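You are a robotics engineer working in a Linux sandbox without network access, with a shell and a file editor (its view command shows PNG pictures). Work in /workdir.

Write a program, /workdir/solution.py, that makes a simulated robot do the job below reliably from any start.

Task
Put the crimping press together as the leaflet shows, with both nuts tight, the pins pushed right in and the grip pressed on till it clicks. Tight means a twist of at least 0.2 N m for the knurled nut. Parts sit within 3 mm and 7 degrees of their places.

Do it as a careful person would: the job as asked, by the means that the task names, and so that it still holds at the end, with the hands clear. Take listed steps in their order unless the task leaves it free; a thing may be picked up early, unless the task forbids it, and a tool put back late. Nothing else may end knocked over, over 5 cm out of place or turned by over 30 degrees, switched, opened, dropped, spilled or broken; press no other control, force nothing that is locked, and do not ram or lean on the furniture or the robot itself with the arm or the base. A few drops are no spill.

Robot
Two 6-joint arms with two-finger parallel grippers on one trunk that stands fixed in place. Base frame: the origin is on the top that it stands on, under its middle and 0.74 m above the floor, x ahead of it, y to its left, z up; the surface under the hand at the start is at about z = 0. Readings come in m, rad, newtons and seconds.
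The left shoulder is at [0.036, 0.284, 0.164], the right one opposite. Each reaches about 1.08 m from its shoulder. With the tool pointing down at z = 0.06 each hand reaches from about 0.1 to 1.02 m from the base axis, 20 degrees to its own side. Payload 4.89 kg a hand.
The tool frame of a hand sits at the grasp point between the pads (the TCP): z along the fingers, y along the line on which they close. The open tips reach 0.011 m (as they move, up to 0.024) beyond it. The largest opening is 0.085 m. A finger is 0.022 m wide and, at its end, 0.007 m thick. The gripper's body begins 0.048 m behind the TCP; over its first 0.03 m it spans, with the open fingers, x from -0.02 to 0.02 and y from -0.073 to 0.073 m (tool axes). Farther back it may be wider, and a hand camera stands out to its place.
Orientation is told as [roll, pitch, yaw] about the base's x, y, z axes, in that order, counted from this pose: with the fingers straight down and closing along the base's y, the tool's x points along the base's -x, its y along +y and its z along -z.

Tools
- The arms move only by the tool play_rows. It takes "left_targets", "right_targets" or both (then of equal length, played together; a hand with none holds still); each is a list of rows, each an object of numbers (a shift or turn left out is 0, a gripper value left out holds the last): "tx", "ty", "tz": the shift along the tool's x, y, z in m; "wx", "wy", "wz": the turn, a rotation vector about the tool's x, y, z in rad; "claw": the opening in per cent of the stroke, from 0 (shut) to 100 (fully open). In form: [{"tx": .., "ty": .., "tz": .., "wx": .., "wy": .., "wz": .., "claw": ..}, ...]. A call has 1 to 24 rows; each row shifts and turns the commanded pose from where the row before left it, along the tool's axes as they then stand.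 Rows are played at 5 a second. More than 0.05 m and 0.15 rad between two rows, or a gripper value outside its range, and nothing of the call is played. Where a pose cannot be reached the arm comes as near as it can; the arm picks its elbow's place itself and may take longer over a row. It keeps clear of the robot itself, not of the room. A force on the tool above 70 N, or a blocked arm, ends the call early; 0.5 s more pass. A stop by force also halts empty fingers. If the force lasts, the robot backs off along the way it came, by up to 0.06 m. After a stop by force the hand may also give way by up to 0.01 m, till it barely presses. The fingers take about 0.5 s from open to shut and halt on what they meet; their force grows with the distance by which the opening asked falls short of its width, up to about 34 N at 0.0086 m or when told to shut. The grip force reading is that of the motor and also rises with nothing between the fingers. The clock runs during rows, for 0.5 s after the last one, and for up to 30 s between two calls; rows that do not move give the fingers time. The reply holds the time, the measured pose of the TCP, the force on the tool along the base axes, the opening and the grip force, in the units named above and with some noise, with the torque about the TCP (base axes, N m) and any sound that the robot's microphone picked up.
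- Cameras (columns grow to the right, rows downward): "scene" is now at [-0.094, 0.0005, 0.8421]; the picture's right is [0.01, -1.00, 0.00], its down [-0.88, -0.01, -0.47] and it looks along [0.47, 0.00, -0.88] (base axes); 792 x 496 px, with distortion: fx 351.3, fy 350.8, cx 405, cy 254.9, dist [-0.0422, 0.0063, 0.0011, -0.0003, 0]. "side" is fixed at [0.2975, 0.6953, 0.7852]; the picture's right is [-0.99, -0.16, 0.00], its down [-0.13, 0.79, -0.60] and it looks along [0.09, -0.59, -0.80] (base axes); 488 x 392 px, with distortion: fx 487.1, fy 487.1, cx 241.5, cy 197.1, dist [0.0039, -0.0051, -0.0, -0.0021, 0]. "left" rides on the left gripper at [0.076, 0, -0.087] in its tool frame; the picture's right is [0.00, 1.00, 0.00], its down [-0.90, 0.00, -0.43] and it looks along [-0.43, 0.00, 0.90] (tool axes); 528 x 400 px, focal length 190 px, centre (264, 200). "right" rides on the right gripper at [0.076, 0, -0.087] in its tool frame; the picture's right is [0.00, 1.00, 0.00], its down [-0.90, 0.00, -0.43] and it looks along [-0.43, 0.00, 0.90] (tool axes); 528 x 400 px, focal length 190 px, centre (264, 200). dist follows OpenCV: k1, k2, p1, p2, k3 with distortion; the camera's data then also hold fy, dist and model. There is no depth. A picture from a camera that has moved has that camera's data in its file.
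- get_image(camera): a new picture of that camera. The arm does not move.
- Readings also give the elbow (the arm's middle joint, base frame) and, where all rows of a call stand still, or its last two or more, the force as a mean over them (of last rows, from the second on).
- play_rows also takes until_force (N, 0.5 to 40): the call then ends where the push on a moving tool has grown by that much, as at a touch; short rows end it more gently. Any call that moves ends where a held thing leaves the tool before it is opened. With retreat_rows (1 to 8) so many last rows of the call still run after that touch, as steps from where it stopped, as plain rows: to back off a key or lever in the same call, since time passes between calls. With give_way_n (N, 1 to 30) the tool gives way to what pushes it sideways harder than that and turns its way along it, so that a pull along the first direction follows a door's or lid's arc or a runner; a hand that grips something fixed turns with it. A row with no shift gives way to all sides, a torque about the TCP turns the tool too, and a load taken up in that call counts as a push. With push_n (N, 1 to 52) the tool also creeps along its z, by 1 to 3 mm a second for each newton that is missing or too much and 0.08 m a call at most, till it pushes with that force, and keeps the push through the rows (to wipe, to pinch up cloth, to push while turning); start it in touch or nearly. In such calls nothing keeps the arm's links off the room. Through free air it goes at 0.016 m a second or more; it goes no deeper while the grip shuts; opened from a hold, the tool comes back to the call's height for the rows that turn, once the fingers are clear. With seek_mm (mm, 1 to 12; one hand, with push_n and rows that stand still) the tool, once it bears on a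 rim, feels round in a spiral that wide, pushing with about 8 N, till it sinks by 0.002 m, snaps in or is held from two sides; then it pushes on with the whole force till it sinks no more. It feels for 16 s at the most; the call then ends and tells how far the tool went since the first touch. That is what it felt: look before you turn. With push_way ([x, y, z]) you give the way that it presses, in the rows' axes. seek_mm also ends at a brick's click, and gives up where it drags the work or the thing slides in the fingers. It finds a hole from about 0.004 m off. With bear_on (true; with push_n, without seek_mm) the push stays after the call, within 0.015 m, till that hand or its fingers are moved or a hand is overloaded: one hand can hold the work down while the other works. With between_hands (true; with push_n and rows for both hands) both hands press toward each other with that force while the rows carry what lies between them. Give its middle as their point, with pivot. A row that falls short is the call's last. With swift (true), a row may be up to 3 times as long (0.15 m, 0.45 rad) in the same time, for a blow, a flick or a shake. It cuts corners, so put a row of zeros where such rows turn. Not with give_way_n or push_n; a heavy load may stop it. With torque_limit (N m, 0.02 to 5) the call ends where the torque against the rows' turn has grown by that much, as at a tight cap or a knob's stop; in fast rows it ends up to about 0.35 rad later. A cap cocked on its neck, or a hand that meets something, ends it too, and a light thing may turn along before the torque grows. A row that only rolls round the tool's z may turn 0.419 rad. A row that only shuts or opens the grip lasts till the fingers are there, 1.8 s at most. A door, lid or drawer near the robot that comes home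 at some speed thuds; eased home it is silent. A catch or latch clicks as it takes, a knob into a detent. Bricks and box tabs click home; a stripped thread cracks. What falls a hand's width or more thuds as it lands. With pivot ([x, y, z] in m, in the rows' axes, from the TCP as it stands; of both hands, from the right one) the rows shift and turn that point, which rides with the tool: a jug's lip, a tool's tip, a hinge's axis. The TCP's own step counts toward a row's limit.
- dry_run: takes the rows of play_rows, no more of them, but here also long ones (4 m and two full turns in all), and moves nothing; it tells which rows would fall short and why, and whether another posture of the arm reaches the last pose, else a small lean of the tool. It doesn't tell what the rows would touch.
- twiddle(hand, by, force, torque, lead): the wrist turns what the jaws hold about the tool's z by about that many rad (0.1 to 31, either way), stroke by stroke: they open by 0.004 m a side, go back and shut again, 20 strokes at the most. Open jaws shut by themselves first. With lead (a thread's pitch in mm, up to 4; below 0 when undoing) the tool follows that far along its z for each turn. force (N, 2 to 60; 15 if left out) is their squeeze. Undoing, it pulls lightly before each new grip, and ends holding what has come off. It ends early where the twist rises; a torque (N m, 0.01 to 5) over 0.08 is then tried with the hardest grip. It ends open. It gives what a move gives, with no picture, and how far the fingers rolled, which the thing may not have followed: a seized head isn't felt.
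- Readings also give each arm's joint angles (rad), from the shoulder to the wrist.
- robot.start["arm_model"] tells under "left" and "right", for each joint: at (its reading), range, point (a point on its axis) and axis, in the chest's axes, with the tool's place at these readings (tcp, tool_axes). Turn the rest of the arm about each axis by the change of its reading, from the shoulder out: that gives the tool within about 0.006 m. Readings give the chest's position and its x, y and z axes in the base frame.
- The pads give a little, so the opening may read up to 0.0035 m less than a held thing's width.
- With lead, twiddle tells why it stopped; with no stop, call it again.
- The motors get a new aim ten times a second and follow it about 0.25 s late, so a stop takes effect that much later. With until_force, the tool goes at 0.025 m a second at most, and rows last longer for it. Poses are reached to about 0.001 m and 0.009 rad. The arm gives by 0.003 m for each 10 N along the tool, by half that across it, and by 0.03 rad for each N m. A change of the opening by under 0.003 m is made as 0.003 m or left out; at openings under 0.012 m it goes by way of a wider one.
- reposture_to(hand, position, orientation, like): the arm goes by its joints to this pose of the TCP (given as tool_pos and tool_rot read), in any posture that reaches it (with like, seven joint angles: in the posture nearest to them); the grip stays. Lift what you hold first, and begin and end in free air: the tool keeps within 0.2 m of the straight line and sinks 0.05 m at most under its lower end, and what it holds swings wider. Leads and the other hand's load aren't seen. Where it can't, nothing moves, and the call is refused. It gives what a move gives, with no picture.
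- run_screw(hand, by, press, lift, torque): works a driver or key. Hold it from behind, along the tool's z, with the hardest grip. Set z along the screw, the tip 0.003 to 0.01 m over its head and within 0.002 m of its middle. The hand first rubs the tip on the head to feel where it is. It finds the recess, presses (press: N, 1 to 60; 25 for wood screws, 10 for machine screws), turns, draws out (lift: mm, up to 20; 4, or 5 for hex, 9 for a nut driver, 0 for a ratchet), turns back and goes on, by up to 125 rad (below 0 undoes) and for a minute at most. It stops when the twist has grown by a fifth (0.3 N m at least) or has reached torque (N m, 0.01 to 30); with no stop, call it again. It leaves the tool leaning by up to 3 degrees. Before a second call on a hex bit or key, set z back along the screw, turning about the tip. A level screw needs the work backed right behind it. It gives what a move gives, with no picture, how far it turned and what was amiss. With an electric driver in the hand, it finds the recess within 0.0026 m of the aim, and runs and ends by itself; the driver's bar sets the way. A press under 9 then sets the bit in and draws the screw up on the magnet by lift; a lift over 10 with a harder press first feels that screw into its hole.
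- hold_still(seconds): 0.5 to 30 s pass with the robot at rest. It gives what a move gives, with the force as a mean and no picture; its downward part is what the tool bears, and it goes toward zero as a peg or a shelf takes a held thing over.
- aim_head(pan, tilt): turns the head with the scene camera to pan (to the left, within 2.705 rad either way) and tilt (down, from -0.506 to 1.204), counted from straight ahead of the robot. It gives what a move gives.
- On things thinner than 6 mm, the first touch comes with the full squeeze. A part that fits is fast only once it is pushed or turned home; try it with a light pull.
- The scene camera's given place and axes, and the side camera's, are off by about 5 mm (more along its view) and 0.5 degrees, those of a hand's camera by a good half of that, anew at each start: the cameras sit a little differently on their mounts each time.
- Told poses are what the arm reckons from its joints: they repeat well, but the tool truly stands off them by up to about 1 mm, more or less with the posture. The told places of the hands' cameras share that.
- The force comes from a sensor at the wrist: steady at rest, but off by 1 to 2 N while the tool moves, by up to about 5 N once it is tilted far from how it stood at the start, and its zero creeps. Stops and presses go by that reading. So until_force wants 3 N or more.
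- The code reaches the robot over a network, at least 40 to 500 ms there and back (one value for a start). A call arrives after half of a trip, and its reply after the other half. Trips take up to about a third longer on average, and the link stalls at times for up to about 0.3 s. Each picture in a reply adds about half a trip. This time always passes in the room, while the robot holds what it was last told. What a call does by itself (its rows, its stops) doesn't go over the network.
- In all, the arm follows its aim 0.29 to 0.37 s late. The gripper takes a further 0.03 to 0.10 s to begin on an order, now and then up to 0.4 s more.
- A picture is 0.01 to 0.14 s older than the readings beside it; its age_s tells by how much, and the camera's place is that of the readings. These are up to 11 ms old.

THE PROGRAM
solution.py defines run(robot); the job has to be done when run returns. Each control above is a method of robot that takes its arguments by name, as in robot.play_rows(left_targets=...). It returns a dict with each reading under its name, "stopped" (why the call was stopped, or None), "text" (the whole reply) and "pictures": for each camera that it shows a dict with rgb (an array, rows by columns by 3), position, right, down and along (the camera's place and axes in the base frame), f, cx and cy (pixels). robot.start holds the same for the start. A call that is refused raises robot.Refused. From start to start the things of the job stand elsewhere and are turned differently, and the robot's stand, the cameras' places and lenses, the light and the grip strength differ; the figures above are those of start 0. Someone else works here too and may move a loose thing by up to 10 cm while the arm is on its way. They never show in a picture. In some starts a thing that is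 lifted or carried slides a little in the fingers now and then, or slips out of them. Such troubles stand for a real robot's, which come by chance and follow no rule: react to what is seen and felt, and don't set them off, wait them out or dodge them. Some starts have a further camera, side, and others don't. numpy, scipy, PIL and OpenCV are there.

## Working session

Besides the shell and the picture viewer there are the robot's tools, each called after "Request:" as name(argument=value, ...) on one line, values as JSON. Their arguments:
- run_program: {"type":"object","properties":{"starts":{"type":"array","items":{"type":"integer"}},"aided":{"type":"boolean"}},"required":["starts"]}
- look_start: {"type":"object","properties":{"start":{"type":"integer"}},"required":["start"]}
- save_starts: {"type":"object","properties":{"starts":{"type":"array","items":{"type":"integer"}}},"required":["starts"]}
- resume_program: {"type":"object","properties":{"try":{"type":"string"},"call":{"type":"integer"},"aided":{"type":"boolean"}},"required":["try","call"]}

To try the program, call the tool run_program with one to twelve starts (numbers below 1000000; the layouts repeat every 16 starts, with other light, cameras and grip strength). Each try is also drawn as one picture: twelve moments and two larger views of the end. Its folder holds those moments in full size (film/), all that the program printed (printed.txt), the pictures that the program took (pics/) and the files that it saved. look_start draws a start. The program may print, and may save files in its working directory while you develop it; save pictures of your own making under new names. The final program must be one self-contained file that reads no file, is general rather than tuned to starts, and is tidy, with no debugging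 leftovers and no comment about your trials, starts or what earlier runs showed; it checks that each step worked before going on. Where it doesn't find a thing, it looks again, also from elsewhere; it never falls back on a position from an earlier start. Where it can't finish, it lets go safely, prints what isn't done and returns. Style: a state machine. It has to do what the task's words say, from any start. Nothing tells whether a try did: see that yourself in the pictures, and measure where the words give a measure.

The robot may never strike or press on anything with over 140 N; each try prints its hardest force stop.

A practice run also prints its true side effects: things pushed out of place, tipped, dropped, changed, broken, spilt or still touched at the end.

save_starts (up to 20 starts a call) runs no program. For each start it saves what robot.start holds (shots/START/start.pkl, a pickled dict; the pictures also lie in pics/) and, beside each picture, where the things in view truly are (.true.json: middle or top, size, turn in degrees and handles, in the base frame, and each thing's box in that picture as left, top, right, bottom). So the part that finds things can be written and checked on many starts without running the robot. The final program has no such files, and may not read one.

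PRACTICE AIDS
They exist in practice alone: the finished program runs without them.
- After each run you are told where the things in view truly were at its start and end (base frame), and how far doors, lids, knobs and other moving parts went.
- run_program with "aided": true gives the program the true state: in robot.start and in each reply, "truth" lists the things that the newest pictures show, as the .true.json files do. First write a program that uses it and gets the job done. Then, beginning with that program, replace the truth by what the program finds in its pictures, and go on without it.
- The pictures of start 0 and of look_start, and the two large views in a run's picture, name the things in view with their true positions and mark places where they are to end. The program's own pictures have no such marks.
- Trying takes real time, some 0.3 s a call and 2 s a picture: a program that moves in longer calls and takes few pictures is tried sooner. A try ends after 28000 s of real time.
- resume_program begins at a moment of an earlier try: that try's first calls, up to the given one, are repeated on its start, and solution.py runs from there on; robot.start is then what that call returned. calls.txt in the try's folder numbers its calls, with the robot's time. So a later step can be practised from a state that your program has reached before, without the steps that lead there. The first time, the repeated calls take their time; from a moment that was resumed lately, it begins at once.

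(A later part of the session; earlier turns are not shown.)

```bash
cd /workdir; cat src/00_head.py src/10_shape.py src/20_kit.py
```

```text
"""Assemble the crimping press.  Lengths are in mm, angles in rad, forces in N."""
import enum
import functools
import itertools
import re
from collections import namedtuple

import cv2
import numpy as np
from scipy.optimize import linear_sum_assignment
from scipy.spatial import ConvexHull
from scipy.spatial.distance import cdist
from scipy.spatial.transform import Rotation

X, Y, Z = np.eye(3)
DEG = np.pi / 180


# ---------------------------------------------------------------- poses (4 x 4 matrices)

def unit(v):
    return np.asarray(v, float) / np.linalg.norm(v)


def cross(a, b):
    return a[..., [1, 2, 0]] * b[..., [2, 0, 1]] - a[..., [2, 0, 1]] * b[..., [1, 2, 0]]


def pose(position=(0, 0, 0), axes=None):
    T = np.eye(4)
    T[:3, 3] = position
    if axes is not None:
        T[:3, :3] = axes
    return T


def shift(x=0.0, y=0.0, z=0.0):
    return pose((x, y, z))


def turn(vector):
    return pose(axes=cv2.Rodrigues(np.asarray(vector, float))[0])


def turn_of(T):
    return Rotation.from_matrix(T[:3, :3]).as_rotvec()


def inverse(T):
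    return pose(-T[:3, :3].T @ T[:3, 3], T[:3, :3].T)


def apply(T, points):
    return np.asarray(points, float) @ T[:3, :3].T + T[:3, 3]


def angle(a, b):
    return np.arctan2(np.linalg.norm(cross(a, b)), np.dot(a, b))


def swing(a, b):
    """The least turn that takes direction a to direction b."""
    axis = cross(a, b)
    if np.linalg.norm(axis) < 1e-9:
        axis = cross(a, X if abs(unit(a)[0]) < 0.9 else Y)
    return turn(unit(axis) * angle(a, b))


def turned_in_place(T, rotation):
    return pose(T[:3, 3], rotation[:3, :3] @ T[:3, :3])


def heading(v):
    return np.arctan2(v[1], v[0])


def wrap(a):
    return (a + np.pi) % (2 * np.pi) - np.pi


def distance(A, B):
    return np.linalg.norm(A[:3, 3] - B[:3, 3])


def twist(A, B):
    """The angle between two poses."""
    return np.arccos(np.clip(((A[:3, :3] * B[:3, :3]).sum() - 1) / 2, -1, 1))


def line(A, B, step=46.0):
    """Evenly spaced poses after A, up to B."""
    count = int(max(distance(A, B) / step, twist(A, B) / min(0.14, step / 130))) + 1
    way, spin = B[:3, 3] - A[:3, 3], turn_of(inverse(A) @ B)
    return [pose(way * share) @ A @ turn(spin * share) for share in np.arange(1, count + 1) / count]


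def hanging(yaw=0.0, pitch=0.0, roll=0.0):
    """The tool's orientation, counted from fingers straight down with the camera toward the robot."""
    return turn(yaw * Z) @ turn(pitch * Y) @ turn(roll * X) @ np.diag([-1.0, 1, -1, 1])


class Trouble(Exception):
    """A step did not go as planned."""


# ---------------------------------------------------------------- shapes

def box(xs, ys, zs):
    return np.array(list(itertools.product(xs, ys, zs)), float)


def lathe(profile, at=np.eye(4), sides=28):
    """Corners of a convex solid of revolution about z, from (radius, z) pairs."""
    a = np.arange(sides) * 2 * np.pi / sides
    return apply(at, [(1.003 * r * np.cos(t), 1.003 * r * np.sin(t), z) for r, z in profile for t in a])


def rod(radius, z0, z1, at=np.eye(4)):
    return lathe([(radius, z0), (radius, z1)], at)


def slab(outline, axis, ends):
    """Corners of a convex outline drawn out along one axis."""
    return np.array([np.insert(np.array(p, float), axis, e) for p in outline for e in ends])


class Shape:
    """Convex pieces and rims of holes, with sample points on the edges that a camera can see."""

    def __init__(self, pieces, rims=(), spacing=2.0):
        self.pieces = pieces
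        self.corners = np.vstack(pieces)
        self.middle = (self.corners.min(0) + self.corners.max(0)) / 2
        self.radius = np.linalg.norm(self.corners - self.middle, axis=1).max()
        self.bounds = np.array([(corners.min(0), corners.max(0)) for corners in pieces])
        self.planes = []
        samples = []
        for corners in pieces:
            hull = ConvexHull(corners)
            self.planes.append(np.unique(hull.equations.round(4), axis=0))
            normals = hull.equations[:, :3]
            for i, j in zip(*np.nonzero(hull.neighbors > np.arange(len(normals))[:, None])):
                n1, n2 = normals[i], normals[hull.neighbors[i, j]]
                if n1 @ n2 > 0.9999:
                    continue
                a, b = corners[np.delete(hull.simplices[i], j)]
                length = np.linalg.norm(b - a)
                count = max(1, round(length / spacing))
                samples += [(*(a + (b - a) * (k + 0.5) / count), *(b - a) / length, *n1, *n2,
                             n1 @ n2 < 0.95, length / count) for k in range(count)]
        for centre, normal, radius in rims:
            frame = pose(centre) @ swing(Z, normal)
            count = max(16, round(2 * np.pi * radius / spacing))
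            for a in np.arange(count) * 2 * np.pi / count:
                out = frame[:3, :2] @ (np.cos(a), np.sin(a))
                samples.append((*(centre + radius * out), *cross(normal, out), *normal, *normal,
                                True, 2 * np.pi * radius / count))
        table = np.array(samples, float)
        self.points, self.tangents, self.n1, self.n2 = (table[:, k:k + 3] for k in (0, 3, 6, 9))
        self.sharp, self.lengths = table[:, 12] > 0, table[:, 13]

    def hides(self, points, eye, grow=-0.3):
        """Which points lie behind the shape as seen from the eye (all in the shape's frame)."""
        hidden = np.zeros(len(points), bool)
        low, high = np.minimum(points.min(0, initial=np.inf), eye), np.maximum(points.max(0, initial=-np.inf), eye)
        for k in np.nonzero(((self.bounds[:, 0] - grow < high) & (self.bounds[:, 1] + grow > low)).all(1))[0]:
            planes = self.planes[k]
            start = planes[:, :3] @ points.T + (planes[:, 3:] - grow)
            end = planes[:, :3] @ eye + planes[:, 3] - grow
            rise, facing = start / -(abs(end[:, None]) + 1e-9), end > 0
            hidden |= -rise[~facing].min(0, initial=0) < rise[facing].min(0, initial=np.inf)
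        return hidden

    def contour(self, eye):
        """Points, tangents and lengths of the visible edges, and which of them are outline."""
        sight = eye - self.points
        sight /= np.linalg.norm(sight, axis=1)[:, None]
        f1, f2 = (sight * self.n1).sum(1), (sight * self.n2).sum(1)
        outline = f1 * f2 < 0
        keep = np.nonzero(outline | self.sharp & (np.minimum(f1, f2) > 0.15))[0]
        keep = keep[~self.hides(self.points[keep], eye)]
        tangents, smooth = self.tangents[keep], ~self.sharp[keep]
        flat = cross(sight[keep], self.n1[keep] + self.n2[keep])
        along = (tangents * flat).sum(1)
        tangents = np.where(smooth[:, None], flat / 2, tangents * np.where(along < 0, -1, 1)[:, None])
        return self.points[keep], tangents, self.lengths[keep] * np.where(smooth, abs(along) / 2, 1), outline[keep]

    def gap(self, T, balls, least):
        """The smaller of least and the distance from the shape in pose T to the nearest ball (a little short near corners)."""
        points, radii = T[:3, :3].T @ balls.T[:3] - (T[:3, 3] @ T[:3, :3])[:, None], balls.T[3]
        low, high = (points - radii).min(1), (points + radii).max(1)
        for k in np.nonzero(np.maximum(self.bounds[:, 0] - high, low - self.bounds[:, 1]).max(1) < least)[0]:
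            (a, b), planes = self.bounds[k, :, :, None], self.planes[k]
            boxed = np.sqrt((np.maximum(np.maximum(a - points, points - b), 0) ** 2).sum(0)) - radii
            near = boxed < max(least, 0.01)
            if near.any():
                faced = (planes[:, :3] @ points[:, near] + planes[:, 3:]).max(0) - radii[near]
                least = min(least, np.where(boxed[near] > 0, np.maximum(faced, boxed[near]), faced).min())
        return least

    def skin(self):
        """The surface, as balls of no size."""
        return np.pad(np.vstack([skin_of(corners, 3.0) for corners in self.pieces]), ((0, 0), (0, 1)))


def placed(T, balls):
    """Balls, rows of x, y, z and radius, taken to a pose."""
    return np.vstack([T[:3, :3] @ balls.T[:3] + T[:3, 3:], balls.T[3]]).T


def skin_of(corners, spacing):
    """Points strewn over the surface of a convex piece, its corners among them."""
    points = [corners]
    for triangle in corners[ConvexHull(corners).simplices]:
        n = int(np.linalg.norm(triangle - np.roll(triangle, 1, 0), axis=1).max() / spacing) + 1
        points.append(np.array([(i, j, n - i - j) for i in range(n + 1) for j in range(n + 1 - i)]) / n @ triangle)
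    points = np.vstack(points)
    return points[np.unique(np.floor(points / spacing), axis=0, return_index=True)[1]]


# ---------------------------------------------------------------- the kit
# Press frame: origin on the table under the middle between the posts, x away from the robot, y to its left.

BOARD_TOP, BASE_TOP, SHOULDER, STUD_TOP = 9.0, 33.0, 125.0, 156.0
POST_Y, DIE_PIN_X = 76.0, -26.0
LEVER_RISE = 20 * DEG
SIDES = (1, -1)


def rail(side, inner, lead_in, zs):
    outline = [(-18, 28), (18, 28), (18, inner), (-15, inner), (-18, inner + lead_in)]
    return slab([(x, side * y) for x, y in outline], 2, zs)


POSTS = Shape([box((18, 25), (-28, 28), (BASE_TOP, 41.6))]
              + [rail(s, 12.6, 2.2, (38.5, 41.6)) for s in SIDES]
              + [rail(s, 18.6, 2.2, (BASE_TOP, 38.5)) for s in SIDES]
              + [rod(7, BASE_TOP, SHOULDER, shift(y=s * POST_Y)) for s in SIDES]
              + [rod(3.9, SHOULDER, STUD_TOP, shift(y=s * POST_Y)) for s in SIDES], spacing=3.0)
BASE = Shape([box((-58, 42), (-100, 100), (BOARD_TOP, BASE_TOP))] + POSTS.pieces,
             [(np.array([DIE_PIN_X, 0, BASE_TOP]), Z, 4.2)], spacing=3.0)
BOARD = Shape([box((-110, 180), (-380, 380), (0, BOARD_TOP))], spacing=8.0)
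HOLDERS = Shape([box((129, 157), (160, 250), (BOARD_TOP, 55)),
                 box((104, 126), (-203, -164), (BOARD_TOP, 26)), box((108, 122), (-168, -164), (26, 33)),
                 slab([(-202, BOARD_TOP), (-222, BOARD_TOP), (-222, 36), (-202, 29)], 0, (108, 122)),
                 box((20, 24), (-184, -166), (BOARD_TOP, 23)), box((48, 52), (-184, -166), (BOARD_TOP, 23))])
ROOM = Shape([slab([(202, 0), (352, 266), (362, 266), (410, 0)], 1, (-212, 212)),
              box((405, 500), (-750, 1200), (0, 1500)), box((-700, 500), (-750, -645), (0, 1500))], spacing=100.0)
TABLE = Shape([box((-700, 500), (-750, 1200), (-50, 0))], spacing=100.0)

Site = namedtuple('Site', 'centre closing width depths cost')
Site.__doc__ = 'A place to grip a part; the finger tips reach past its centre by one of the depths.'


class Kind:
    """One sort of part.  Round ones are turned about their z axis, which is up in the leaflet."""

    def __init__(self, name, colour, shape, sites, lies_on, round_=True, flips=(), count=1, homes=()):
        self.name, self.colour, self.shape, self.sites = name, colour, shape, sites
        self.round, self.count, self.homes = round_, count, homes
        self.symmetries = [np.eye(4)] + [pose(shape.middle) @ turn(np.pi * a) @ pose(-shape.middle) for a in flips]
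        self.sure, self.plain = (0.05, 0.15) if colour == 'steel' else (0.12, 0.3)
        self.leeway = 21 if colour == 'steel' else 15 if shape.radius > 26 else 8
        self.downs = [self.resting_side(side) for side in lies_on]
        self.rest = self.downs[0][0]

    def resting_side(self, side):
        """The way down when the part lies on that side, and the turn after which it looks the same again."""
        faces = ConvexHull(self.shape.corners - self.shape.middle).equations
        down = max(faces[faces[:, :3] @ side > 0.9], key=lambda face: face[3])[:3]
        if self.round and abs(down[2]) > 0.99:
            return down, 0
        return down, np.pi if any(S[:3, :3] @ down @ down > 0.9 for S in self.symmetries[1:]) or (
            self.round and len(self.symmetries) > 1) else 2 * np.pi


def band(z, radius, depths, cost=0.0):
    return Site(z * Z, Y, 2 * radius, depths, cost)


def bore(radius, *heights):
    """Rims of a bore along z; the first height is that of a face that looks up."""
    return [(z * Z, s * Z, radius) for z, s in zip(heights, SIDES)]


def ball(radius, z):
    return lathe([(radius * np.cos(a), z + radius * np.sin(a)) for a in np.linspace(-0.9, np.pi / 2, 10)], sides=24)


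def head_shape():
    cheek = [(-21, 14), (21, 14), (21, 32.5), (13, 40), (-13, 40), (-21, 32.5)]
    return Shape([box((-15.4, 15.4), (-92, 92), (0, 14)), box((-7.4, 7.4), (16.5, 21), (14, 32)),
                  slab([(-16.7, 14), (-37, 14), (-37, 39.3), (-16.7, 32)], 0, (-7.4, 7.4))]
                 + [slab(cheek, 0, (s * 7.4, s * 15.4)) for s in SIDES],
                 [(np.array([0, s * POST_Y, z]), n, 4.3) for s in SIDES for z, n in ((14, Z), (0, -Z))]
                 + [(np.array([s * 15.4, 0, 27.2]), s * X, 4.5) for s in SIDES])


DIE = Kind('anvil die', 'dark', Shape([box((-18, 18), (-18, 18), (0, 5)), box((-18, 18), (-12, 12), (5, 22))]),
           [Site(16 * Z, Y, 24, (5.5, 4), 0), Site(12 * Z, X, 36, (6, 3), 2)], [-Z, Z, X, Y], False, [Z])
DIE_PIN = Kind('die pin', 'brass', Shape([rod(4, 0, 14), rod(7, 14, 32)], spacing=1.5), [band(25, 7, (6, 4))],
               [X, Z, -Z], homes=[shift(143, 180, 41)])
SEAT = Kind('spring seat', 'dark', Shape([rod(12, 0, 12)], bore(7.1, 12, 0), 1.5),
            [band(6, 12, (4.2, 2.5, 7))], [-Z, X], flips=[X], count=2)
SPRING = Kind('return spring', 'red', Shape([rod(10.3, 0.7, 39.3)], bore(7.7, 39.3, 0.7)),
              [band(32, 10.5, (6, 3)), band(8, 10.5, (6, 3), 1), band(20, 10.5, (7,), 1)], [-Z, X], flips=[X], count=2)
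BUSH = Kind('guide bush', 'brass', Shape([rod(13, 0, 4), lathe([(9.5, 4), (9.5, 18.5), (8.3, 20)])], bore(7.1, 20, 0), 1.5),
            [band(13, 9.5, (7.2, 4)), band(2, 13, (6, 3), 3)], [-Z, Z, X], count=2)
RAM = Kind('ram plate', 'red',
           Shape([box((-15, 15), (-92, 92), (0, 16))],
                 [(np.array([0, s * POST_Y, z]), n, 9.7 if s else 6.1) for s in (-1, 0, 1) for z, n in ((16, Z), (0, -Z))]),
           [Site(np.array([0, y, 8]), X, 30, (6, 3), abs(y) / 15) for y in (0, 15, -15, 35, -35)]
           + [Site(8 * Z, Z, 16, (6,), 3)], [-Z, X], False, [X, Y, Z])
PUNCH = Kind('crimping punch', 'steel',
             Shape([lathe([(2.3, 0), (5.9, 8), (5.9, 40)]), lathe([(9, 40), (9, 49), (8, 50)])], spacing=1.5),
             [band(45, 9, (4, 6.5)), band(24, 6, (4, 7), 3)], [-Z, Z, X])
CAP = Kind('thrust cap', 'dark', Shape([rod(12.8, 0, 12), rod(6, 12, 31)], [(0 * Z, -Z, 9.3)], 1.5),
           [band(23, 6, (9, 5)), band(6, 12.8, (4.2, 2.5, 8), 1)], [-Z, Z, X])
HEAD = Kind('press head', 'green', head_shape(),
            [Site(np.array([0, y, 24]), X, 30.8, (14, 8), abs(y) / 8) for y in (0, 8, -8)]
            + [Site(np.array([0, y, 7]), X, 30.8, (5,), 4) for y in (35, -35)]
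            + [Site(np.array([0, -8, 26]), Y, 58, (9,), 3), Site(20 * Z, Z, 40, (6,), 4)],
            [-Z, X, -X], False)
NUT = Kind('knurled nut', 'brass', Shape([rod(8, 0, 4), rod(12.8, 4, 15)], bore(4.1, 15, 0), 1.5),
           [band(9, 12.9, (5.5, 3, 8))], [-Z, Z, X], count=2)
LEVER = Kind('cam lever', 'steel',
             Shape([rod(16, -7, 7, swing(Z, X)), rod(4.5, 15, 115, swing(Z, -Y))],
                   [(np.array([s * 7, 1.05, -2.85]), s * X, 4.3) for s in SIDES]),
             [Site(-y * Y, X, 9, (5, 3), abs(y - 52) / 20) for y in (52, 62, 75)]
             + [Site(0 * Z, X, 14, (5,), 4), Site(-40 * Y, Z, 9, (3,), 4)]
             + [Site(-60 * Y, unit(X + s * Z), 9, (3,), 4) for s in SIDES], [X, -X], False,
             homes=[shift(115, -185, 29) @ turn(-LEVER_RISE * X)])
PIVOT_PIN = Kind('pivot pin', 'brass', Shape([lathe([(1.8, 0), (3.3, 1.3), (4, 3.5), (4, 36)]), rod(9, 36, 52)], spacing=1.5),
                 [band(45, 9, (5, 3, 7))], [X, Z],
                 homes=[shift(56, -175, 25) @ swing(Z, -X), shift(49.7, -175, 35.9) @ turn(-110 * DEG * Y)])
GRIP = Kind('grip', 'dark', Shape([rod(9, 0, 22), ball(13, 31)], [(0 * Z, -Z, 4.7)], 1.5),
            [band(9, 9, (5, 3)), band(31, 13, (6, 9), 1)], [-Z, X])
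KINDS = (DIE, DIE_PIN, SEAT, SPRING, BUSH, RAM, PUNCH, CAP, HEAD, NUT, LEVER, PIVOT_PIN, GRIP)
SEARCH_ORDER = ([RAM], [HEAD], [SPRING], [BUSH, NUT, DIE_PIN, PIVOT_PIN], [DIE, SEAT, CAP, GRIP], [LEVER], [PUNCH])
```

```bash
cd /workdir; cat src/25_steps.py src/30_hand.py src/40_world.py
```

```text
# ---------------------------------------------------------------- the leaflet

def variants(kind, T, step=15):
    """The poses in which a part looks just as it does in T."""
    spins = np.arange(0, 360, step) if kind.round else [0]
    return np.array([T @ S @ turn(a * DEG * Z) for S in kind.symmetries for a in spins])


class Step:
    """A part's place in the press frame, the way in which it goes there, and over how long a run.

    It meets a rim at the start of the run, and at the further distances `rims` from its place.  It may be
    let go `drop` short of its place, and held with the tool up to `lean` off the vertical.
    """

    def __init__(self, kind, place, run, rims=(), way=-Z, drop=0.0, lean=50 * DEG, push=6.0):
        self.kind, self.place, self.run, self.way, self.entries = kind, place, run, way, (run, *rims)
        self.drop, self.lean, self.push = drop, lean, push

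    def places(self, frame):
        return variants(self.kind, frame @ self.place)


class Rest(Step):
    """Setting a part down on the board, turned any way, in order to take it anew."""

    def __init__(self, kind, spot, down):
        lying = swing(down, -Z) @ pose(-kind.shape.middle)
        super().__init__(kind, spot @ shift(z=-apply(lying, kind.shape.corners)[:, 2].min()) @ lying, 15, lean=60 * DEG)
        self.spot, self.yaws = spot, [0] if kind.round and abs(down[2]) > 0.99 else range(0, 360, 30)

    def places(self, frame):
        return np.vstack([variants(self.kind, frame @ self.spot @ turn(yaw * DEG * Z) @ inverse(self.spot) @ self.place)
                          for yaw in self.yaws])


def on_posts(kind, z, **more):
    return [Step(kind, shift(0, s * POST_Y, z), STUD_TOP - z, [SHOULDER - z], **more) for s in SIDES]


PIVOT_Z = 152.2
LEVER_PLACE = shift(z=PIVOT_Z + 3) @ turn(-LEVER_RISE * X)
LEAFLET = [Step(DIE, shift(z=BASE_TOP), 39, way=X, lean=25 * DEG, push=7),
           Step(DIE_PIN, shift(DIE_PIN_X, 0, 19), 14, push=20),
           *on_posts(SEAT, 33, drop=62),
           *on_posts(SPRING, 45, drop=45),
           *on_posts(BUSH, 85, drop=10),
           Step(RAM, shift(z=89), STUD_TOP - 89, [SHOULDER - 89, 16], lean=15 * DEG),
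           Step(PUNCH, shift(z=64.5), 40, drop=12),
           Step(CAP, shift(z=107.5), 7),
           Step(HEAD, shift(z=SHOULDER), STUD_TOP - SHOULDER, lean=15 * DEG),
           *on_posts(NUT, 139),
           Step(LEVER, LEVER_PLACE, 24, lean=95 * DEG, push=4),
           Step(PIVOT_PIN, shift(20.6, 0, PIVOT_Z) @ swing(Z, -X), 36, way=X, push=7),
           Step(GRIP, LEVER_PLACE @ shift(y=-92) @ swing(Z, -Y), 23, way=LEVER_PLACE[:3, 1], push=21)]


# ---------------------------------------------------------------- the robot's own shape

STROKE = 85.2
CAMERA = shift(76, 0, -87) @ turn(-0.4445 * Y) @ turn(np.pi / 2 * Z)
POLE_BALLS = np.linspace((-15, 0, 0, 45), (-60, 0, 850, 45), 26)
HAND_BALLS = np.array([(79, 0, -97, 22), (55, 0, -110, 12), (-42, 0, -101, 28), (0, 0, -105, 42), (0, 0, -140, 42)], float)
ROUGH_HAND = np.vstack([HAND_BALLS, [(0, y, z, r) for s in SIDES for y, z, r in ((s * 35, -65, 35), (s * 45, -10, 22))]])


def tip_reach(opening):
    """How far the finger tips lie beyond the TCP."""
    return np.sqrt(57.15 ** 2 - (opening / 2 - 6) ** 2) - 32.9


def pad(opening, side):
    tip = tip_reach(opening)
    return box((-11, 11), side * (opening / 2 + np.array([0.2, 6.8])), (tip - 37.5, tip))


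@functools.lru_cache(None)
def hand_pieces(opening):
    y, tip = opening / 2, tip_reach(opening)
    knuckle = (60 + 8 * np.sqrt(opening / STROKE), -63 - 0.3 * opening)
    outlines = [(9.5, [(y + 6, tip - 7), (y + 12, tip - 7), (y + 13.5, tip - 40), (y + 6, tip - 40)]),
                (14, [(y + 2, tip - 38), (y + 13, tip - 38), (y + 29, tip - 45), (y + 22, tip - 53), (y + 2, tip - 48)]),
                (12, [(y + 29, tip - 45), (y + 19, tip - 50), (knuckle[0] - 14, knuckle[1] - 4), knuckle]),
                (19.5, [(y + 2, tip - 46), (y + 13, tip - 50), (20, -82), (7, -80)])]
    pieces = [slab([(-22, -48), (22, -48), (41, -70), (38, -95), (-38, -95), (-41, -70)], 0, (-18, 18))]
    for s in SIDES:
        pieces += [pad(opening, s)] + [slab([(s * a, b) for a, b in outline], 0, (-half, half)) for half, outline in outlines]
    return pieces


@functools.lru_cache(None)
def hand_shape(opening):
    return Shape(hand_pieces(opening), spacing=100.0)


WRIST = Shape([rod(42, -260, -90), box((-68, 100), (-24, 24), (-122, -76))], spacing=100.0)


@functools.lru_cache(None)
def hand_balls(opening):
    """The hand as rows of x, y, z, radius; the rough parts behind the fingers get some slack."""
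    points = np.vstack([skin_of(corners, 4.0 if corners[:, 2].min() > -35 else 7.0) for corners in hand_pieces(opening)])
    return np.vstack([np.c_[points, np.where(points[:, 2] < tip_reach(opening) - 39, 1.5, 0.0)], HAND_BALLS])


def balls_along(capsules, step=35.0):
    ends = np.array([[(*a, r), (*b, r)] for a, b, r in capsules])
    counts = (np.linalg.norm(ends[:, 1] - ends[:, 0], axis=1) / step).astype(int) + 1
    return np.vstack([a + np.outer(np.arange(n + 1) / n, b - a) for (a, b), n in zip(ends, counts)])


def gap_between(a, b):
    return (cdist(a[:, :3], b[:, :3]) - a[:, 3:] - b[:, 3]).min()


class Linkage:
    """Kinematics of one arm, elbow up, from the robot's own description of it."""

    def __init__(self, model, chest):
        points = chest + 1000 * np.array(model['point'])
        self.foot = points[0] * (1, 1, 0)
        self.height = points[1][2]
        self.upper, self.fore, self.wrist, self.flange = 425.0, 392.0, 100.0, 242.0
        self.offset = 134.0 * np.sign(-self.foot[1])
        self.ranges = np.array(model['range'])

    def frame(self, pan):
        return np.array([np.cos(pan), np.sin(pan), 0]), np.array([-np.sin(pan), np.cos(pan), 0])

    def solve(self, T, strict=True):
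        """Pan, lift, bend and the wrist's nod, cock and spin for a tool pose, or None."""
        centre = T[:3, 3] - self.flange * T[:3, 2] - self.foot
        if np.hypot(*centre[:2]) < abs(self.offset) + 15:
            return None
        pan = heading(centre) - np.arcsin(self.offset / np.hypot(*centre[:2]))
        ahead, across = self.frame(pan)
        cock = np.arcsin(T[:3, 2] @ across)
        if abs(cock) > 1.2:
            return None
        link = unit(cross(T[:3, 2], across))
        first = centre - self.wrist * link
        out, up = first @ ahead, first[2] - self.height
        cosine = (out ** 2 + up ** 2 - self.upper ** 2 - self.fore ** 2) / (2 * self.upper * self.fore)
        bend = np.arccos(np.clip(cosine, -1, 1))
        lift = np.arctan2(out, up) - np.arctan2(self.fore * np.sin(bend), self.upper + self.fore * np.cos(bend))
        nod = np.arctan2(link[2], link @ ahead)
        spin = np.arctan2(-T[:3, 1] @ link, -T[:3, 0] @ link)
        joints = np.array([pan, lift, 0, bend, lift + bend + nod, np.pi / 2, spin])
        inside = (joints > self.ranges[:, 0] + 0.05) & (joints < self.ranges[:, 1] - 0.05)
        if strict and not (bend > 0.3 and inside[[0, 1, 3, 4, 6]].all()):
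            return None
        return np.array([pan, lift, bend, nod, cock, spin])

    def axes(self, pan, nod, cock, spin):
        return (turn(pan * Z) @ turn(-nod * Y) @ turn(cock * X) @ hanging(spin))[:3, :3]

    def links(self, T, posture):
        """Balls that fill the shoulder and upper arm, the forearm, and the wrist."""
        pan, lift, bend, nod = posture[:4]
        ahead, across = self.frame(pan)
        inward = across * np.sign(self.offset)
        shoulder = self.foot + self.height * Z
        elbow = shoulder + self.upper * (np.sin(lift) * ahead + np.cos(lift) * Z)
        first = elbow + self.fore * (np.sin(lift + bend) * ahead + np.cos(lift + bend) * Z)
        centre = T[:3, 3] - self.flange * T[:3, 2]
        link = np.cos(nod) * ahead + np.sin(nod) * Z
        root = [(self.foot + 20 * Z, self.foot + 60 * Z, 68), (self.foot + 60 * Z, shoulder + 20 * Z, 60),
                (shoulder + 38 * inward, shoulder + 158 * inward, 60), (shoulder + 138 * inward, elbow + 138 * inward, 50)]
        fore = [(elbow + 27 * inward, elbow + 147 * inward, 56), (elbow + 7 * inward, first + 7 * inward, 40)]
        wrist = [(first - 13 * inward, first + 127 * inward, 40), (centre - 120 * link, centre, 40),
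                 (centre - 20 * T[:3, 2], centre + 100 * T[:3, 2], 40)]
        return balls_along(root), balls_along(fore), balls_along(wrist)

    def sweep(self, A, B):
        """Tool poses from A to B, swung round the arm's foot, or None if either is out of reach."""
        a, b = self.solve(A, strict=False), self.solve(B)
        if a is None or b is None:
            return None
        ends = [np.r_[heading(T[:3, 3] - self.foot), np.hypot(*(T[:3, 3] - self.foot)[:2]), T[2, 3], q[[0, 3, 4, 5]]]
                for T, q in ((A, a), (B, b))]
        poses = []
        for way, out, z, *wrist in np.linspace(*ends, 41):
            poses.append(pose(self.foot + (out * np.cos(way), out * np.sin(way), z), self.axes(*wrist)))
        need = max(max(distance(p, q) / 46, np.linalg.norm(turn_of(inverse(p) @ q)) / 0.14) for p, q in zip(poses, poses[1:]))
        count = int(40 * need) + 1
        return [pose(self.foot + (out * np.cos(way), out * np.sin(way), z), self.axes(*wrist))
                for way, out, z, *wrist in np.linspace(*ends, count + 1)[1:]]


# ---------------------------------------------------------------- what stands where

class Thing:
    """One part, with its pose as last seen."""

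    def __init__(self, kind, T, flat=True):
        self.kind, self.shape, self.pose, self.flat = kind, kind.shape, T, flat
        self.fitted, self.way_out = False, None

    @property
    def centre(self):
        return apply(self.pose, self.shape.middle)


class World:
    """The press frame, and the parts that are in no hand."""

    def __init__(self, frame, feet):
        self.frame, self.feet = frame, feet
        self.things, self.in_hand, self.refuted = [], [], []

    def lacks(self, kind):
        return kind.count - sum(t.kind is kind for t in self.things + self.in_hand)

    def loose(self, kinds=KINDS):
        return [t for t in self.things if t.kind in kinds and not t.fitted]

    def forget(self, thing):
        """A part is not where it was thought to be."""
        self.things.remove(thing)
        self.refuted.append(thing)

    def least_share(self, kind, T):
        """How well a part has to show in a pose to be believed; better where it has been sought in vain."""
        return kind.plain if any(t.kind is kind and distance(t.pose, T) < 25 for t in self.refuted) else kind.sure

    def bodies(self, skip=()):
        fixtures = [(shape, self.frame) for shape in (BASE, BOARD, HOLDERS, ROOM, TABLE) if shape not in skip]
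        return fixtures + [(t.shape, t.pose) for t in self.things if t not in skip]

    def gap(self, balls, skip=(), least=30.0):
        """How near the balls come to anything, up to least."""
        columns = np.ascontiguousarray(balls.T)
        low, high = (columns[:3] - columns[3]).min(1), (columns[:3] + columns[3]).max(1)
        for shape, T in self.bodies(skip):
            middle = T[:3, :3] @ shape.middle + T[:3, 3]
            if np.maximum(low - middle, middle - high).max() < shape.radius + least:
                least = shape.gap(T, columns.T, least)
        return least

    def ground(self, points):
        """The height of the table, the board or the base under the points."""
        local = apply(inverse(self.frame), points)[..., :2]
        on = [((local > low[:2]) & (local < high[:2])).all(-1) for low, high in (BASE.bounds[0], BOARD.bounds[0])]
        return np.select(on, (BASE_TOP, BOARD_TOP), 0.0)

    def is_open(self, points):
        """Which points lie over the table, and not under the robot or the leaflet."""
        x, y, _ = np.moveaxis(apply(inverse(self.frame), points), -1, 0)
        beside = np.min([np.linalg.norm((points - foot)[..., :2], axis=-1) for foot in self.feet], 0) > 80
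        return beside & (x < 400) & (abs(y) < 640) & ((x < 200) | (abs(y) > 215))

    def board_edge(self, point):
        """The outward direction of the board's nearest edge, and the distance from it."""
        local, (low, high) = apply(inverse(self.frame), point), BOARD.bounds[0]
        beyond = np.r_[(local - high)[:2], (low - local)[:2]]
        return self.frame[:3, :3] @ (X, Y, -X, -Y)[beyond.argmax()], abs(beyond.max())

    def dropped(self, shape, T):
        """The pose let down on to the ground."""
        skin = placed(T, shape.skin)[:, :3]
        return shift(z=(self.ground(skin) - skin[:, 2]).max()) @ T

    def gap_to_rest(self, kind, T):
        """How far a part floats over the fixtures (above 0) or is sunk in them; 0 in its holder."""
        if any(distance(T, self.frame @ home) < 15 for home in kind.homes):
            return 0.0
        return self.gap(placed(T, kind.shape.skin), self.things)
```

```bash
cd /workdir; cat src/60_arm.py src/65_plan.py
```

```text
# ---------------------------------------------------------------- arms

class Rig:
    """The robot, with its newest readings."""

    def __init__(self, robot):
        self.robot, self.reading = robot, robot.start
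        self.world, self.heard = None, ''
        self.arms = [Arm(self, side) for side in ('left', 'right')]
        self.arms[0].other, self.arms[1].other = self.arms[::-1]

    def call(self, name, **arguments):
        try:
            reply = getattr(self.robot, name)(**arguments)
        except self.robot.Refused as refusal:
            raise Trouble(f'{name} was refused: {refusal}')
        if 'left_tool_pos' in reply:
            self.reading = reply
        self.heard += ' '.join(re.findall('heard:.*', reply['text']))
        return reply


class Arm:
    """One arm with its hand and camera."""

    MARGIN, CRUISE = 10.0, 66.0

    def __init__(self, rig, side):
        self.rig, self.side, self.other = rig, side, None
        self.linkage = Linkage(rig.reading['arm_model'][side], 1000 * np.array(rig.reading['chest position']))
        self.aim = self.pose
        self.parking = pose(self.linkage.foot * (1, 0.95, 0) + (400, 0, 340)) @ hanging()
        self.mount = Estimate(CAMERA, (3, 3, 3, 0.006, 0.006, 0.006))
        self.held, self.held_at, self.held_width = None, None, 0.0

    def read(self, name):
        return np.array(self.rig.reading[f'{self.side}_{name}'], float)

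    @property
    def pose(self):
        return pose(1000 * self.read('tool_pos')) @ hanging(*self.read('tool_rot')[::-1])

    @property
    def opening(self):
        return 1000 * float(self.read('opening'))

    # ------------------------------------------------------------ what the hand holds

    def take(self, thing, held_at):
        self.held, self.held_at, self.held_width = thing, held_at, self.opening
        self.rig.world.in_hand = [thing]

    def let_go(self):
        """Strike the held thing off, and give it."""
        thing, self.held, self.rig.world.in_hand = self.held, None, []
        return thing

    @property
    def hold(self):
        return Hold(0.0, inverse(self.held_at), self.held_width)

    @property
    def has_slipped(self):
        return self.held is not None and self.opening < self.held_width - 2.5

    @property
    def screen(self):
        """The hand and wrist, as bodies that may stand in another camera's way."""
        return [(hand_shape(round(self.opening)), self.pose), (WRIST, self.pose)]

    # ------------------------------------------------------------ playing rows

    def rows(self, poses):
        steps = [inverse(A) @ B for A, B in zip([self.aim] + poses, poses)]
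        return [dict(zip(('tx', 'ty', 'tz', 'wx', 'wy', 'wz'), np.r_[S[:3, 3] / 1000, turn_of(S)].round(6).tolist()))
                for S in steps]

    def play(self, poses, opening=None, **options):
        """One call of rows through the poses; gives the reply."""
        rows = self.rows(poses)
        if opening is not None:
            rows[0]['claw'] = float(np.clip(100 * opening / STROKE, 0, 100))
        reply = self.rig.call('play_rows', **{f'{self.side}_targets': rows}, **options)
        self.aim = self.aim_after(reply['stopped'], [self.aim] + poses)
        if self.has_slipped:
            raise Trouble(f'the {self.held.kind.name} slipped from the fingers')
        return reply

    def aim_after(self, stopped, poses):
        """The commanded pose after a call that began at the first of the poses."""
        if not stopped:
            return poses[-1]
        row = re.search(r"row (\d+).*lies on the row's line", stopped)
        A, B = poses[min(int(row[1]), len(poses) - 1) - 1:][:2] if row else (self.pose, self.pose)
        if distance(A, B) < 0.2:
            return self.pose
        way = unit((B - A)[:3, 3])
        return pose(way * (way @ (self.pose - A)[:3, 3])) @ A

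    def follow(self, poses, opening=None, rest=0):
        """Go through the poses in free air."""
        poses = poses + poses[-1:] * rest
        for k in range(0, len(poses), 24):
            stopped = self.play(poses[k:k + 24], None if k else opening)['stopped']
            if stopped or distance(self.pose, self.aim) > 5 or twist(self.pose, self.aim) > 0.04:
                self.aim = self.pose
                raise Trouble(f'the {self.side} hand did not get through: {stopped or "out of reach"}')

    def move(self, goal, step=46.0, **more):
        self.follow(line(self.aim, goal, step), **more)

    def feel(self, goal, force, step=4.0, via=None):
        """Go straight toward a pose till something pushes back that hard; gives the distance that is left."""
        poses = line(self.aim if via is None else via, goal, step)
        for k in range(0, len(poses), 24):
            if self.play(poses[k:k + 24], until_force=force)['stopped']:
                break
        return distance(self.pose, goal)

    def seek(self, way, force, width=4):
        """Feel round for a hole while pushing along a way."""
        self.play([self.aim] * 2, push_n=force, seek_mm=width, push_way=(way @ self.aim[:3, :3]).round(4).tolist())
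        self.aim = self.pose

    def set_opening(self, opening):
        self.play([self.aim] * 2, opening)

    def roll_to(self, spin, lead=0.0, opening=None, **options):
        """Roll the hand till its last joint reads that angle, going `lead` along the tool for each turn."""
        by = spin - self.read('joint angles')[-1]
        shares = np.linspace(0, 1, int(abs(by) / 0.41) + 2)[0 if opening is not None else 1:]
        return self.play([self.aim @ turn(a * Z) @ shift(z=lead * a / (2 * np.pi)) for a in by * shares], opening, **options)

    def look(self):
        shot = self.rig.call('get_image', camera=self.side)['pictures'][self.side]
        self.aim = self.pose
        return Picture(shot, self.pose, self.mount, self.opening)

    # ------------------------------------------------------------ keeping clear

    def body(self, T=None):
        """Balls that fill the arm's root, its forearm, and its wrist and hand; None if T is out of reach."""
        posture = self.linkage.solve(self.pose if T is None else T, strict=T is not None)
        T = self.pose if T is None else T
        if posture is None:
            return None
        root, fore, wrist = self.linkage.links(T, posture)
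        return root, fore, np.vstack([wrist, placed(T, ROUGH_HAND)])

    def parked_balls(self):
        return np.vstack(self.body(self.parking))

    def neighbours(self, parked=False):
        """Balls that fill the head's pole, and the other arm with its load."""
        other = self.other
        if parked and not other.held:
            return np.vstack([POLE_BALLS, other.parked_balls])
        load = [placed(other.pose @ other.held_at, other.held.shape.skin[::20]) + (0, 0, 0, 12)] if other.held else []
        return np.vstack([POLE_BALLS, *(other.body() or ()), *load])

    def arm_gaps(self, T, neighbours):
        """Clearance of the arm from the room, and of arm and hand from the robot itself."""
        body = self.body(T)
        if body is None:
            return -99.0, -99.0
        root, fore, end = body
        own = min(gap_between(end, root), gap_between(np.vstack([fore, end]), neighbours),
                  gap_between(end[-len(ROUGH_HAND):], fore))
        return self.rig.world.gap(np.vstack([fore, end[:-len(ROUGH_HAND)]])), own

    def hand_and_load(self, T, opening):
        load = [placed(self.held_at, self.held.shape.skin[::2])] if self.held else []
        return placed(T, np.vstack([hand_balls(round(opening)), *load]))

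    def hand_gap(self, T, opening, skip=(), least=30.0):
        return self.rig.world.gap(self.hand_and_load(T, opening), skip, least)

    def lowest(self, T):
        balls = self.hand_and_load(T, self.opening)
        return (balls[:, 2] - balls[:, 3]).min()

    def is_clear(self, start, poses, opening, margin, ends):
        """Whether a way keeps its margin; near each of the ends, (pose, gap), it may keep less."""
        neighbours = self.neighbours()

        def spare(T):
            need = min([margin] + [gap - 0.7 + 0.1 * max(distance(T, end) - 30, 0) for end, gap in ends])
            return self.hand_gap(T, opening, least=margin + 45) - need

        for A, B in zip([start] + poses, poses):
            room, own = self.arm_gaps(B, neighbours)
            left = spare(B)
            if left < 0 or min(room, own) < self.MARGIN:
                return False
            if left < distance(A, B) + 130 * twist(A, B) and min(map(spare, line(A, B, max(left, 10)))) < 0:
                return False
        return True

    def legs(self, stops, opening, margin, ends):
        """The poses of a way through the stops, with a pause at each; None if it is not clear."""
        poses = []
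        for A, B in zip(stops, stops[1:]):
            if distance(A, B) + 100 * twist(A, B) > 0.01:
                leg = line(A, B) if twist(A, B) < 0.2 and distance(A, B) < 250 else self.linkage.sweep(A, B)
                if leg is None or not self.is_clear(A, leg, opening, margin, ends):
                    return None
                poses += poses[-1:] + leg
        return poses or stops[-1:]

    def detours(self, start, goal, is_open):
        """Lists of corners between start and goal, the lowest and simplest first."""
        def over(A, B):
            for height in np.arange(min(A[2, 3], B[2, 3]), 420, 25):
                corners = [shift(z=max(height - T[2, 3], 0)) @ T for T in (A, B)]
                if distance(A, B) < 40 or min(map(self.lowest, corners)) > self.CRUISE:
                    yield corners

        def way_out(T):
            asides = [T, T @ shift(z=-50)] + [pose(d * turn(a * DEG * Z)[:3, 0]) @ T for d in (30, 70) for a in range(0, 360, 45)]
            return next((A for A in asides if is_open([T, A, shift(z=max(300 - A[2, 3], 0)) @ A])), T)

        yield from over(start, goal)
        A, B = way_out(start), way_out(goal)
        if A is not start or B is not goal:
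            yield from ([A, *corners, B] for corners in over(A, B))
        bearing = unit((start[:3, 3] + goal[:3, 3] - 2 * self.linkage.foot) * (1, 1, 0))
        for height, out in itertools.product((280, 380), (380, 500)):
            hub = pose(self.linkage.foot + out * bearing + height * Z) @ hanging(heading(bearing))
            yield from ([hub], [start @ shift(z=-50), hub, goal @ shift(z=-50)], [A, shift(z=100) @ A, hub, shift(z=100) @ B, B])

    def route(self, start, goal, opening):
        """A clear way from start to goal, or None."""
        ends = [(T, self.hand_gap(T, opening)) for T in (start, goal)]
        for margin in (14.0, 5.0) if min(self.arm_gaps(goal, self.neighbours())) >= self.MARGIN else ():
            walk = functools.partial(self.legs, opening=opening, margin=margin, ends=ends)
            for corners in self.detours(start, goal, walk):
                poses = walk([start, *corners, goal])
                if poses:
                    return poses
        return None

    def travel(self, goal, opening=None, rest=0):
        """Go to a pose by a clear way, and set the opening of an empty hand on the way."""
        if opening and opening < self.opening - 25:
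            self.set_opening(opening)
        poses = self.route(self.aim, goal, max(self.opening, opening or 0))
        if poses is None:
            raise Trouble(f'no clear way for the {self.side} hand')
        self.follow(poses, opening, rest)

    def park(self):
        if distance(self.aim, self.parking) + 100 * twist(self.aim, self.parking) > 20:
            self.travel(self.parking)


# ---------------------------------------------------------------- choosing grasps and views

Hold = namedtuple('Hold', 'cost tool width')
Grasp = namedtuple('Grasp', 'cost arm hold pick opening delivery')
Delivery = namedtuple('Delivery', 'cost place short')
Delivery.__doc__ = "The part's pose in its place, and how far short of it the hand has to let go."
BACK_OFF, LET_GO = 58.0, 7.0


def lean_of(T):
    return np.arccos(np.clip(-T[..., 2, 2], -1, 1))


def lean_cost(T):
    """Upright is best; a lean that lowers the camera is worst."""
    return 2 * lean_of(T) + 3 * lean_of(T) ** 2 + 2 * np.maximum(-T[..., 2, 0], 0)


@functools.lru_cache(None)
def holds_of(kind):
    """Tool poses in the part's frame; those of a round part count for any turn about its axis."""
    holds = []
    for site in kind.sites:
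        first = -Z if abs(site.closing[2]) < 0.1 else unit(cross(site.closing, Y))
        for closing in [site.closing] + [-site.closing] * (not kind.round):
            level = pose(site.centre, np.column_stack([cross(closing, first), closing, first]))
            for pitch, (k, depth), offset in itertools.product(np.arange(-170, 181, 10), enumerate(site.depths), (0, 5.5, -5.5)):
                tool = level @ turn(pitch * DEG * Y) @ shift(offset, 0, depth - tip_reach(site.width))
                holds.append(Hold(site.cost + 0.6 * k + 0.25 * abs(offset), tool, site.width))
    return holds


@functools.lru_cache(None)
def hold_is_sound(kind, k):
    """Whether only the pads touch the part."""
    hold = holds_of(kind)[k]
    return kind.shape.gap(inverse(hold.tool), hand_balls(round(hold.width + 2)), 1.0) > 0.2


def tightness(gap):
    return max(4.0 - gap, 0) ** 2 / 3


class Planner:
    """Chooses the arm, the hold and the poses that take a part to a place."""

    def __init__(self, rig):
        self.rig, self.world = rig, rig.world
        self.barred = []

    def arm_cost(self, arm, T):
        """How awkward a tool pose is for an arm; None where it cannot take it."""
        room, own = arm.arm_gaps(T, arm.neighbours(parked=True))
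        if min(room, own) < arm.MARGIN + 3 or any(
                a is arm and distance(T, B) < 60 and twist(T, B) < 0.25 for a, B in self.barred):
            return None
        return max(60 - own, 0) / 15 + max(abs(arm.linkage.solve(T)[5]) - 2.0, 0) * 3

    def delivery(self, arm, step, hold):
        """The best way to bring a part so held to its place; or None."""
        world, best = self.world, None
        way = world.frame[:3, :3] @ step.way
        places = step.places(world.frame)
        tools = places @ hold.tool
        costs = lean_cost(tools) + 1.2 * (1 + tools[:, :3, 0] @ world.frame[:3, 0])
        for k in np.argsort(costs):
            if best and costs[k] >= best.cost:
                break
            ends = [pose(-back * way) @ tools[k] for back in (step.drop, step.run + 10)]
            awkward = [self.arm_cost(arm, T) for T in ends] if lean_of(tools[k]) <= step.lean + 0.01 else [None]
            if None in awkward:
                continue
            gap, short = 9.0, None
            for back in np.r_[np.arange(step.run + 10, step.drop, -8), np.arange(step.drop, 0, -2), 0]:
                here = world.gap(placed(pose(-back * way) @ tools[k], hand_balls(round(hold.width + LET_GO))), least=5.0)
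                if here < (0.8 if back <= 0 or back > step.drop else 2.0):
                    break
                gap, short = min(gap, here), back
            if short is not None and short <= step.drop:
                cost = costs[k] + max(awkward) + short / 20 + tightness(gap) / 3
                if not best or cost < best.cost:
                    best = Delivery(cost, places[k], short)
        return best

    def pick_cost(self, thing, hold, pick):
        """The cost and the opening for taking a thing at a tool pose; or None."""
        options = []
        for spare in (11, 6):
            balls, gap = hand_balls(round(hold.width + spare)), 4.0
            for back in (0, 7, 15, 25, BACK_OFF):
                near = placed(pick @ shift(z=-back), balls)
                gap = min(self.world.gap(near, [thing], gap), thing.shape.gap(thing.pose, near, gap) + 1.0)
                if gap < 1.2:
                    break
            else:
                options.append((tightness(gap) + (11 - spare) / 5, hold.width + spare))
                if gap > 3:
                    break
        return min(options, default=None)

    def candidates(self, thing, step, arms):
        """Ways to take a thing, (least cost, cost of the pick's pose, arm, number of the hold, tool pose), best first."""
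        kind, world = thing.kind, self.world
        holds = holds_of(kind)
        tools = np.array([hold.tool for hold in holds])
        picks = variants(kind, thing.pose)[:, None] @ tools
        finals = variants(kind, world.frame @ step.place)[:, None] @ tools
        tips = np.array([box((-11, 11), np.array([-10, 10]) + hold.width / 2 * np.array([-1, 1]), [tip_reach(hold.width)])
                         for hold in holds])
        tips = tips @ picks[..., :3, :3].swapaxes(2, 3) + picks[..., None, :3, 3]
        possible = ((lean_of(picks) < 62 * DEG) & (lean_of(finals).min(0) < step.lean + 0.01)
                    & ((tips[..., 2] - world.ground(tips)).min(2) > 1.2))
        costs = []
        for arm in arms:
            away = (thing.centre - arm.linkage.foot) * (1, 1, 0)
            cost = (np.array([hold.cost for hold in holds]) + 1.3 * lean_cost(picks) + np.linalg.norm(away) / 200
                    + 0.6 * (1 + picks[..., :3, 0] @ unit(away + 300 * X)))
            if len(arms) == 1:
                cost = cost + 1.5 * np.linalg.norm(picks[..., :3, :3] - arm.aim[:3, :3], axis=(2, 3))
            costs.append(np.where(possible, cost, np.inf))
        floor = np.array(costs) + lean_cost(finals).min(0)
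        for a, v, k in zip(*np.unravel_index(np.argsort(floor, None)[:np.isfinite(floor).sum()], floor.shape)):
            if hold_is_sound(kind, k):
                yield floor[a, v, k], costs[a][v, k], arms[a], k, picks[v, k]

    def grasp(self, thing, step, arms=None):
        """The cheapest grasp of a thing that serves a step; or None."""
        best, deliveries, blocked, patience = None, {}, set(), 60
        for floor, cost, arm, k, pick in self.candidates(thing, step, arms or self.rig.arms):
            if floor > (best.cost - 0.2 if best else 24) or not patience:
                break
            hold, bearing = holds_of(thing.kind)[k], (arm, *np.r_[pick[:3, :3].ravel() * 20, pick[:3, 3] / 15].round())
            if bearing in blocked or deliveries.get((arm, k), True) is None:
                continue
            awkward = [self.arm_cost(arm, T) for T in (pick, pick @ shift(z=-BACK_OFF), shift(z=35) @ pick)]
            if None in awkward:
                blocked.add(bearing)
                continue
            patience -= best is not None
            taking = self.pick_cost(thing, hold, pick)
            if not taking or best and floor + max(awkward) + taking[0] > best.cost:
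                continue
            if (arm, k) not in deliveries:
                deliveries[arm, k] = self.delivery(arm, step, hold)
            if deliveries[arm, k]:
                cost += max(awkward) + taking[0] + deliveries[arm, k].cost
                if not best or cost < best.cost:
                    best = Grasp(cost, arm, hold, pick, taking[1], deliveries[arm, k])
        return best

    def rests(self, thing, step):
        """Ways to set a part down on a free spot of the board, those that turn it most as the step needs it first."""
        kind, world = thing.kind, self.world

        def merit(spot):
            centre = (world.frame @ spot)[:3, 3]
            room = world.gap(np.array([[*centre + 20 * Z, 0.0]]), [thing, BOARD, TABLE], 200.0) - kind.shape.radius
            return min(room, 60) - abs(spot[0, 3] - 10) / 10 - np.linalg.norm(centre - thing.centre) / 25

        spots = sorted((shift(x, y, BOARD_TOP) for x in range(-70, 101, 20) for y in range(-330, 331, 20)), key=merit)
        downs = sorted((down for down, _ in kind.downs if kind is not PUNCH or down[2] > -0.9),
                       key=lambda down: down @ step.place[2, :3])
        other_spot = next(spot for spot in spots[::-1] if distance(spot, spots[-1]) > 120)
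        return [Rest(kind, spot, down) for down in downs for spot in (spots[-1], other_spot)]

    def views(self, arm, centre, earlier, near, ranges, bodies):
        """Tool poses from which the camera sees a place well and from another side than the earlier eyes, best first."""
        options = []
        for yaw, slant, reach in itertools.product(np.arange(0, 360, 20) * DEG, np.array([8, 25, 42, 55, 68]) * DEG, ranges):
            sight = np.sin(slant) * np.array([np.cos(yaw), np.sin(yaw), 0]) - np.cos(slant) * Z
            T = pose(centre - reach * sight) @ hanging(yaw, 20 * DEG - slant) @ pose(-CAMERA[:3, 3])
            alike = sum(max(55 * DEG - angle(sight, centre - eye), 0) for eye in earlier)
            options.append((twist(T, near) + 9 * alike + reach / 60 + 2 * abs(slant - 36 * DEG), T))
        around = centre + lattice(6, 6, 6, 0)
        for _, T in sorted(options, key=lambda option: option[0]):
            if in_sight(around, (T @ CAMERA)[:3, 3], bodies).mean() > 0.7:
                awkward = self.arm_cost(arm, T)
                if awkward is not None and awkward < 3.2 and arm.hand_gap(T, arm.opening) > 14:
                    yield T
```

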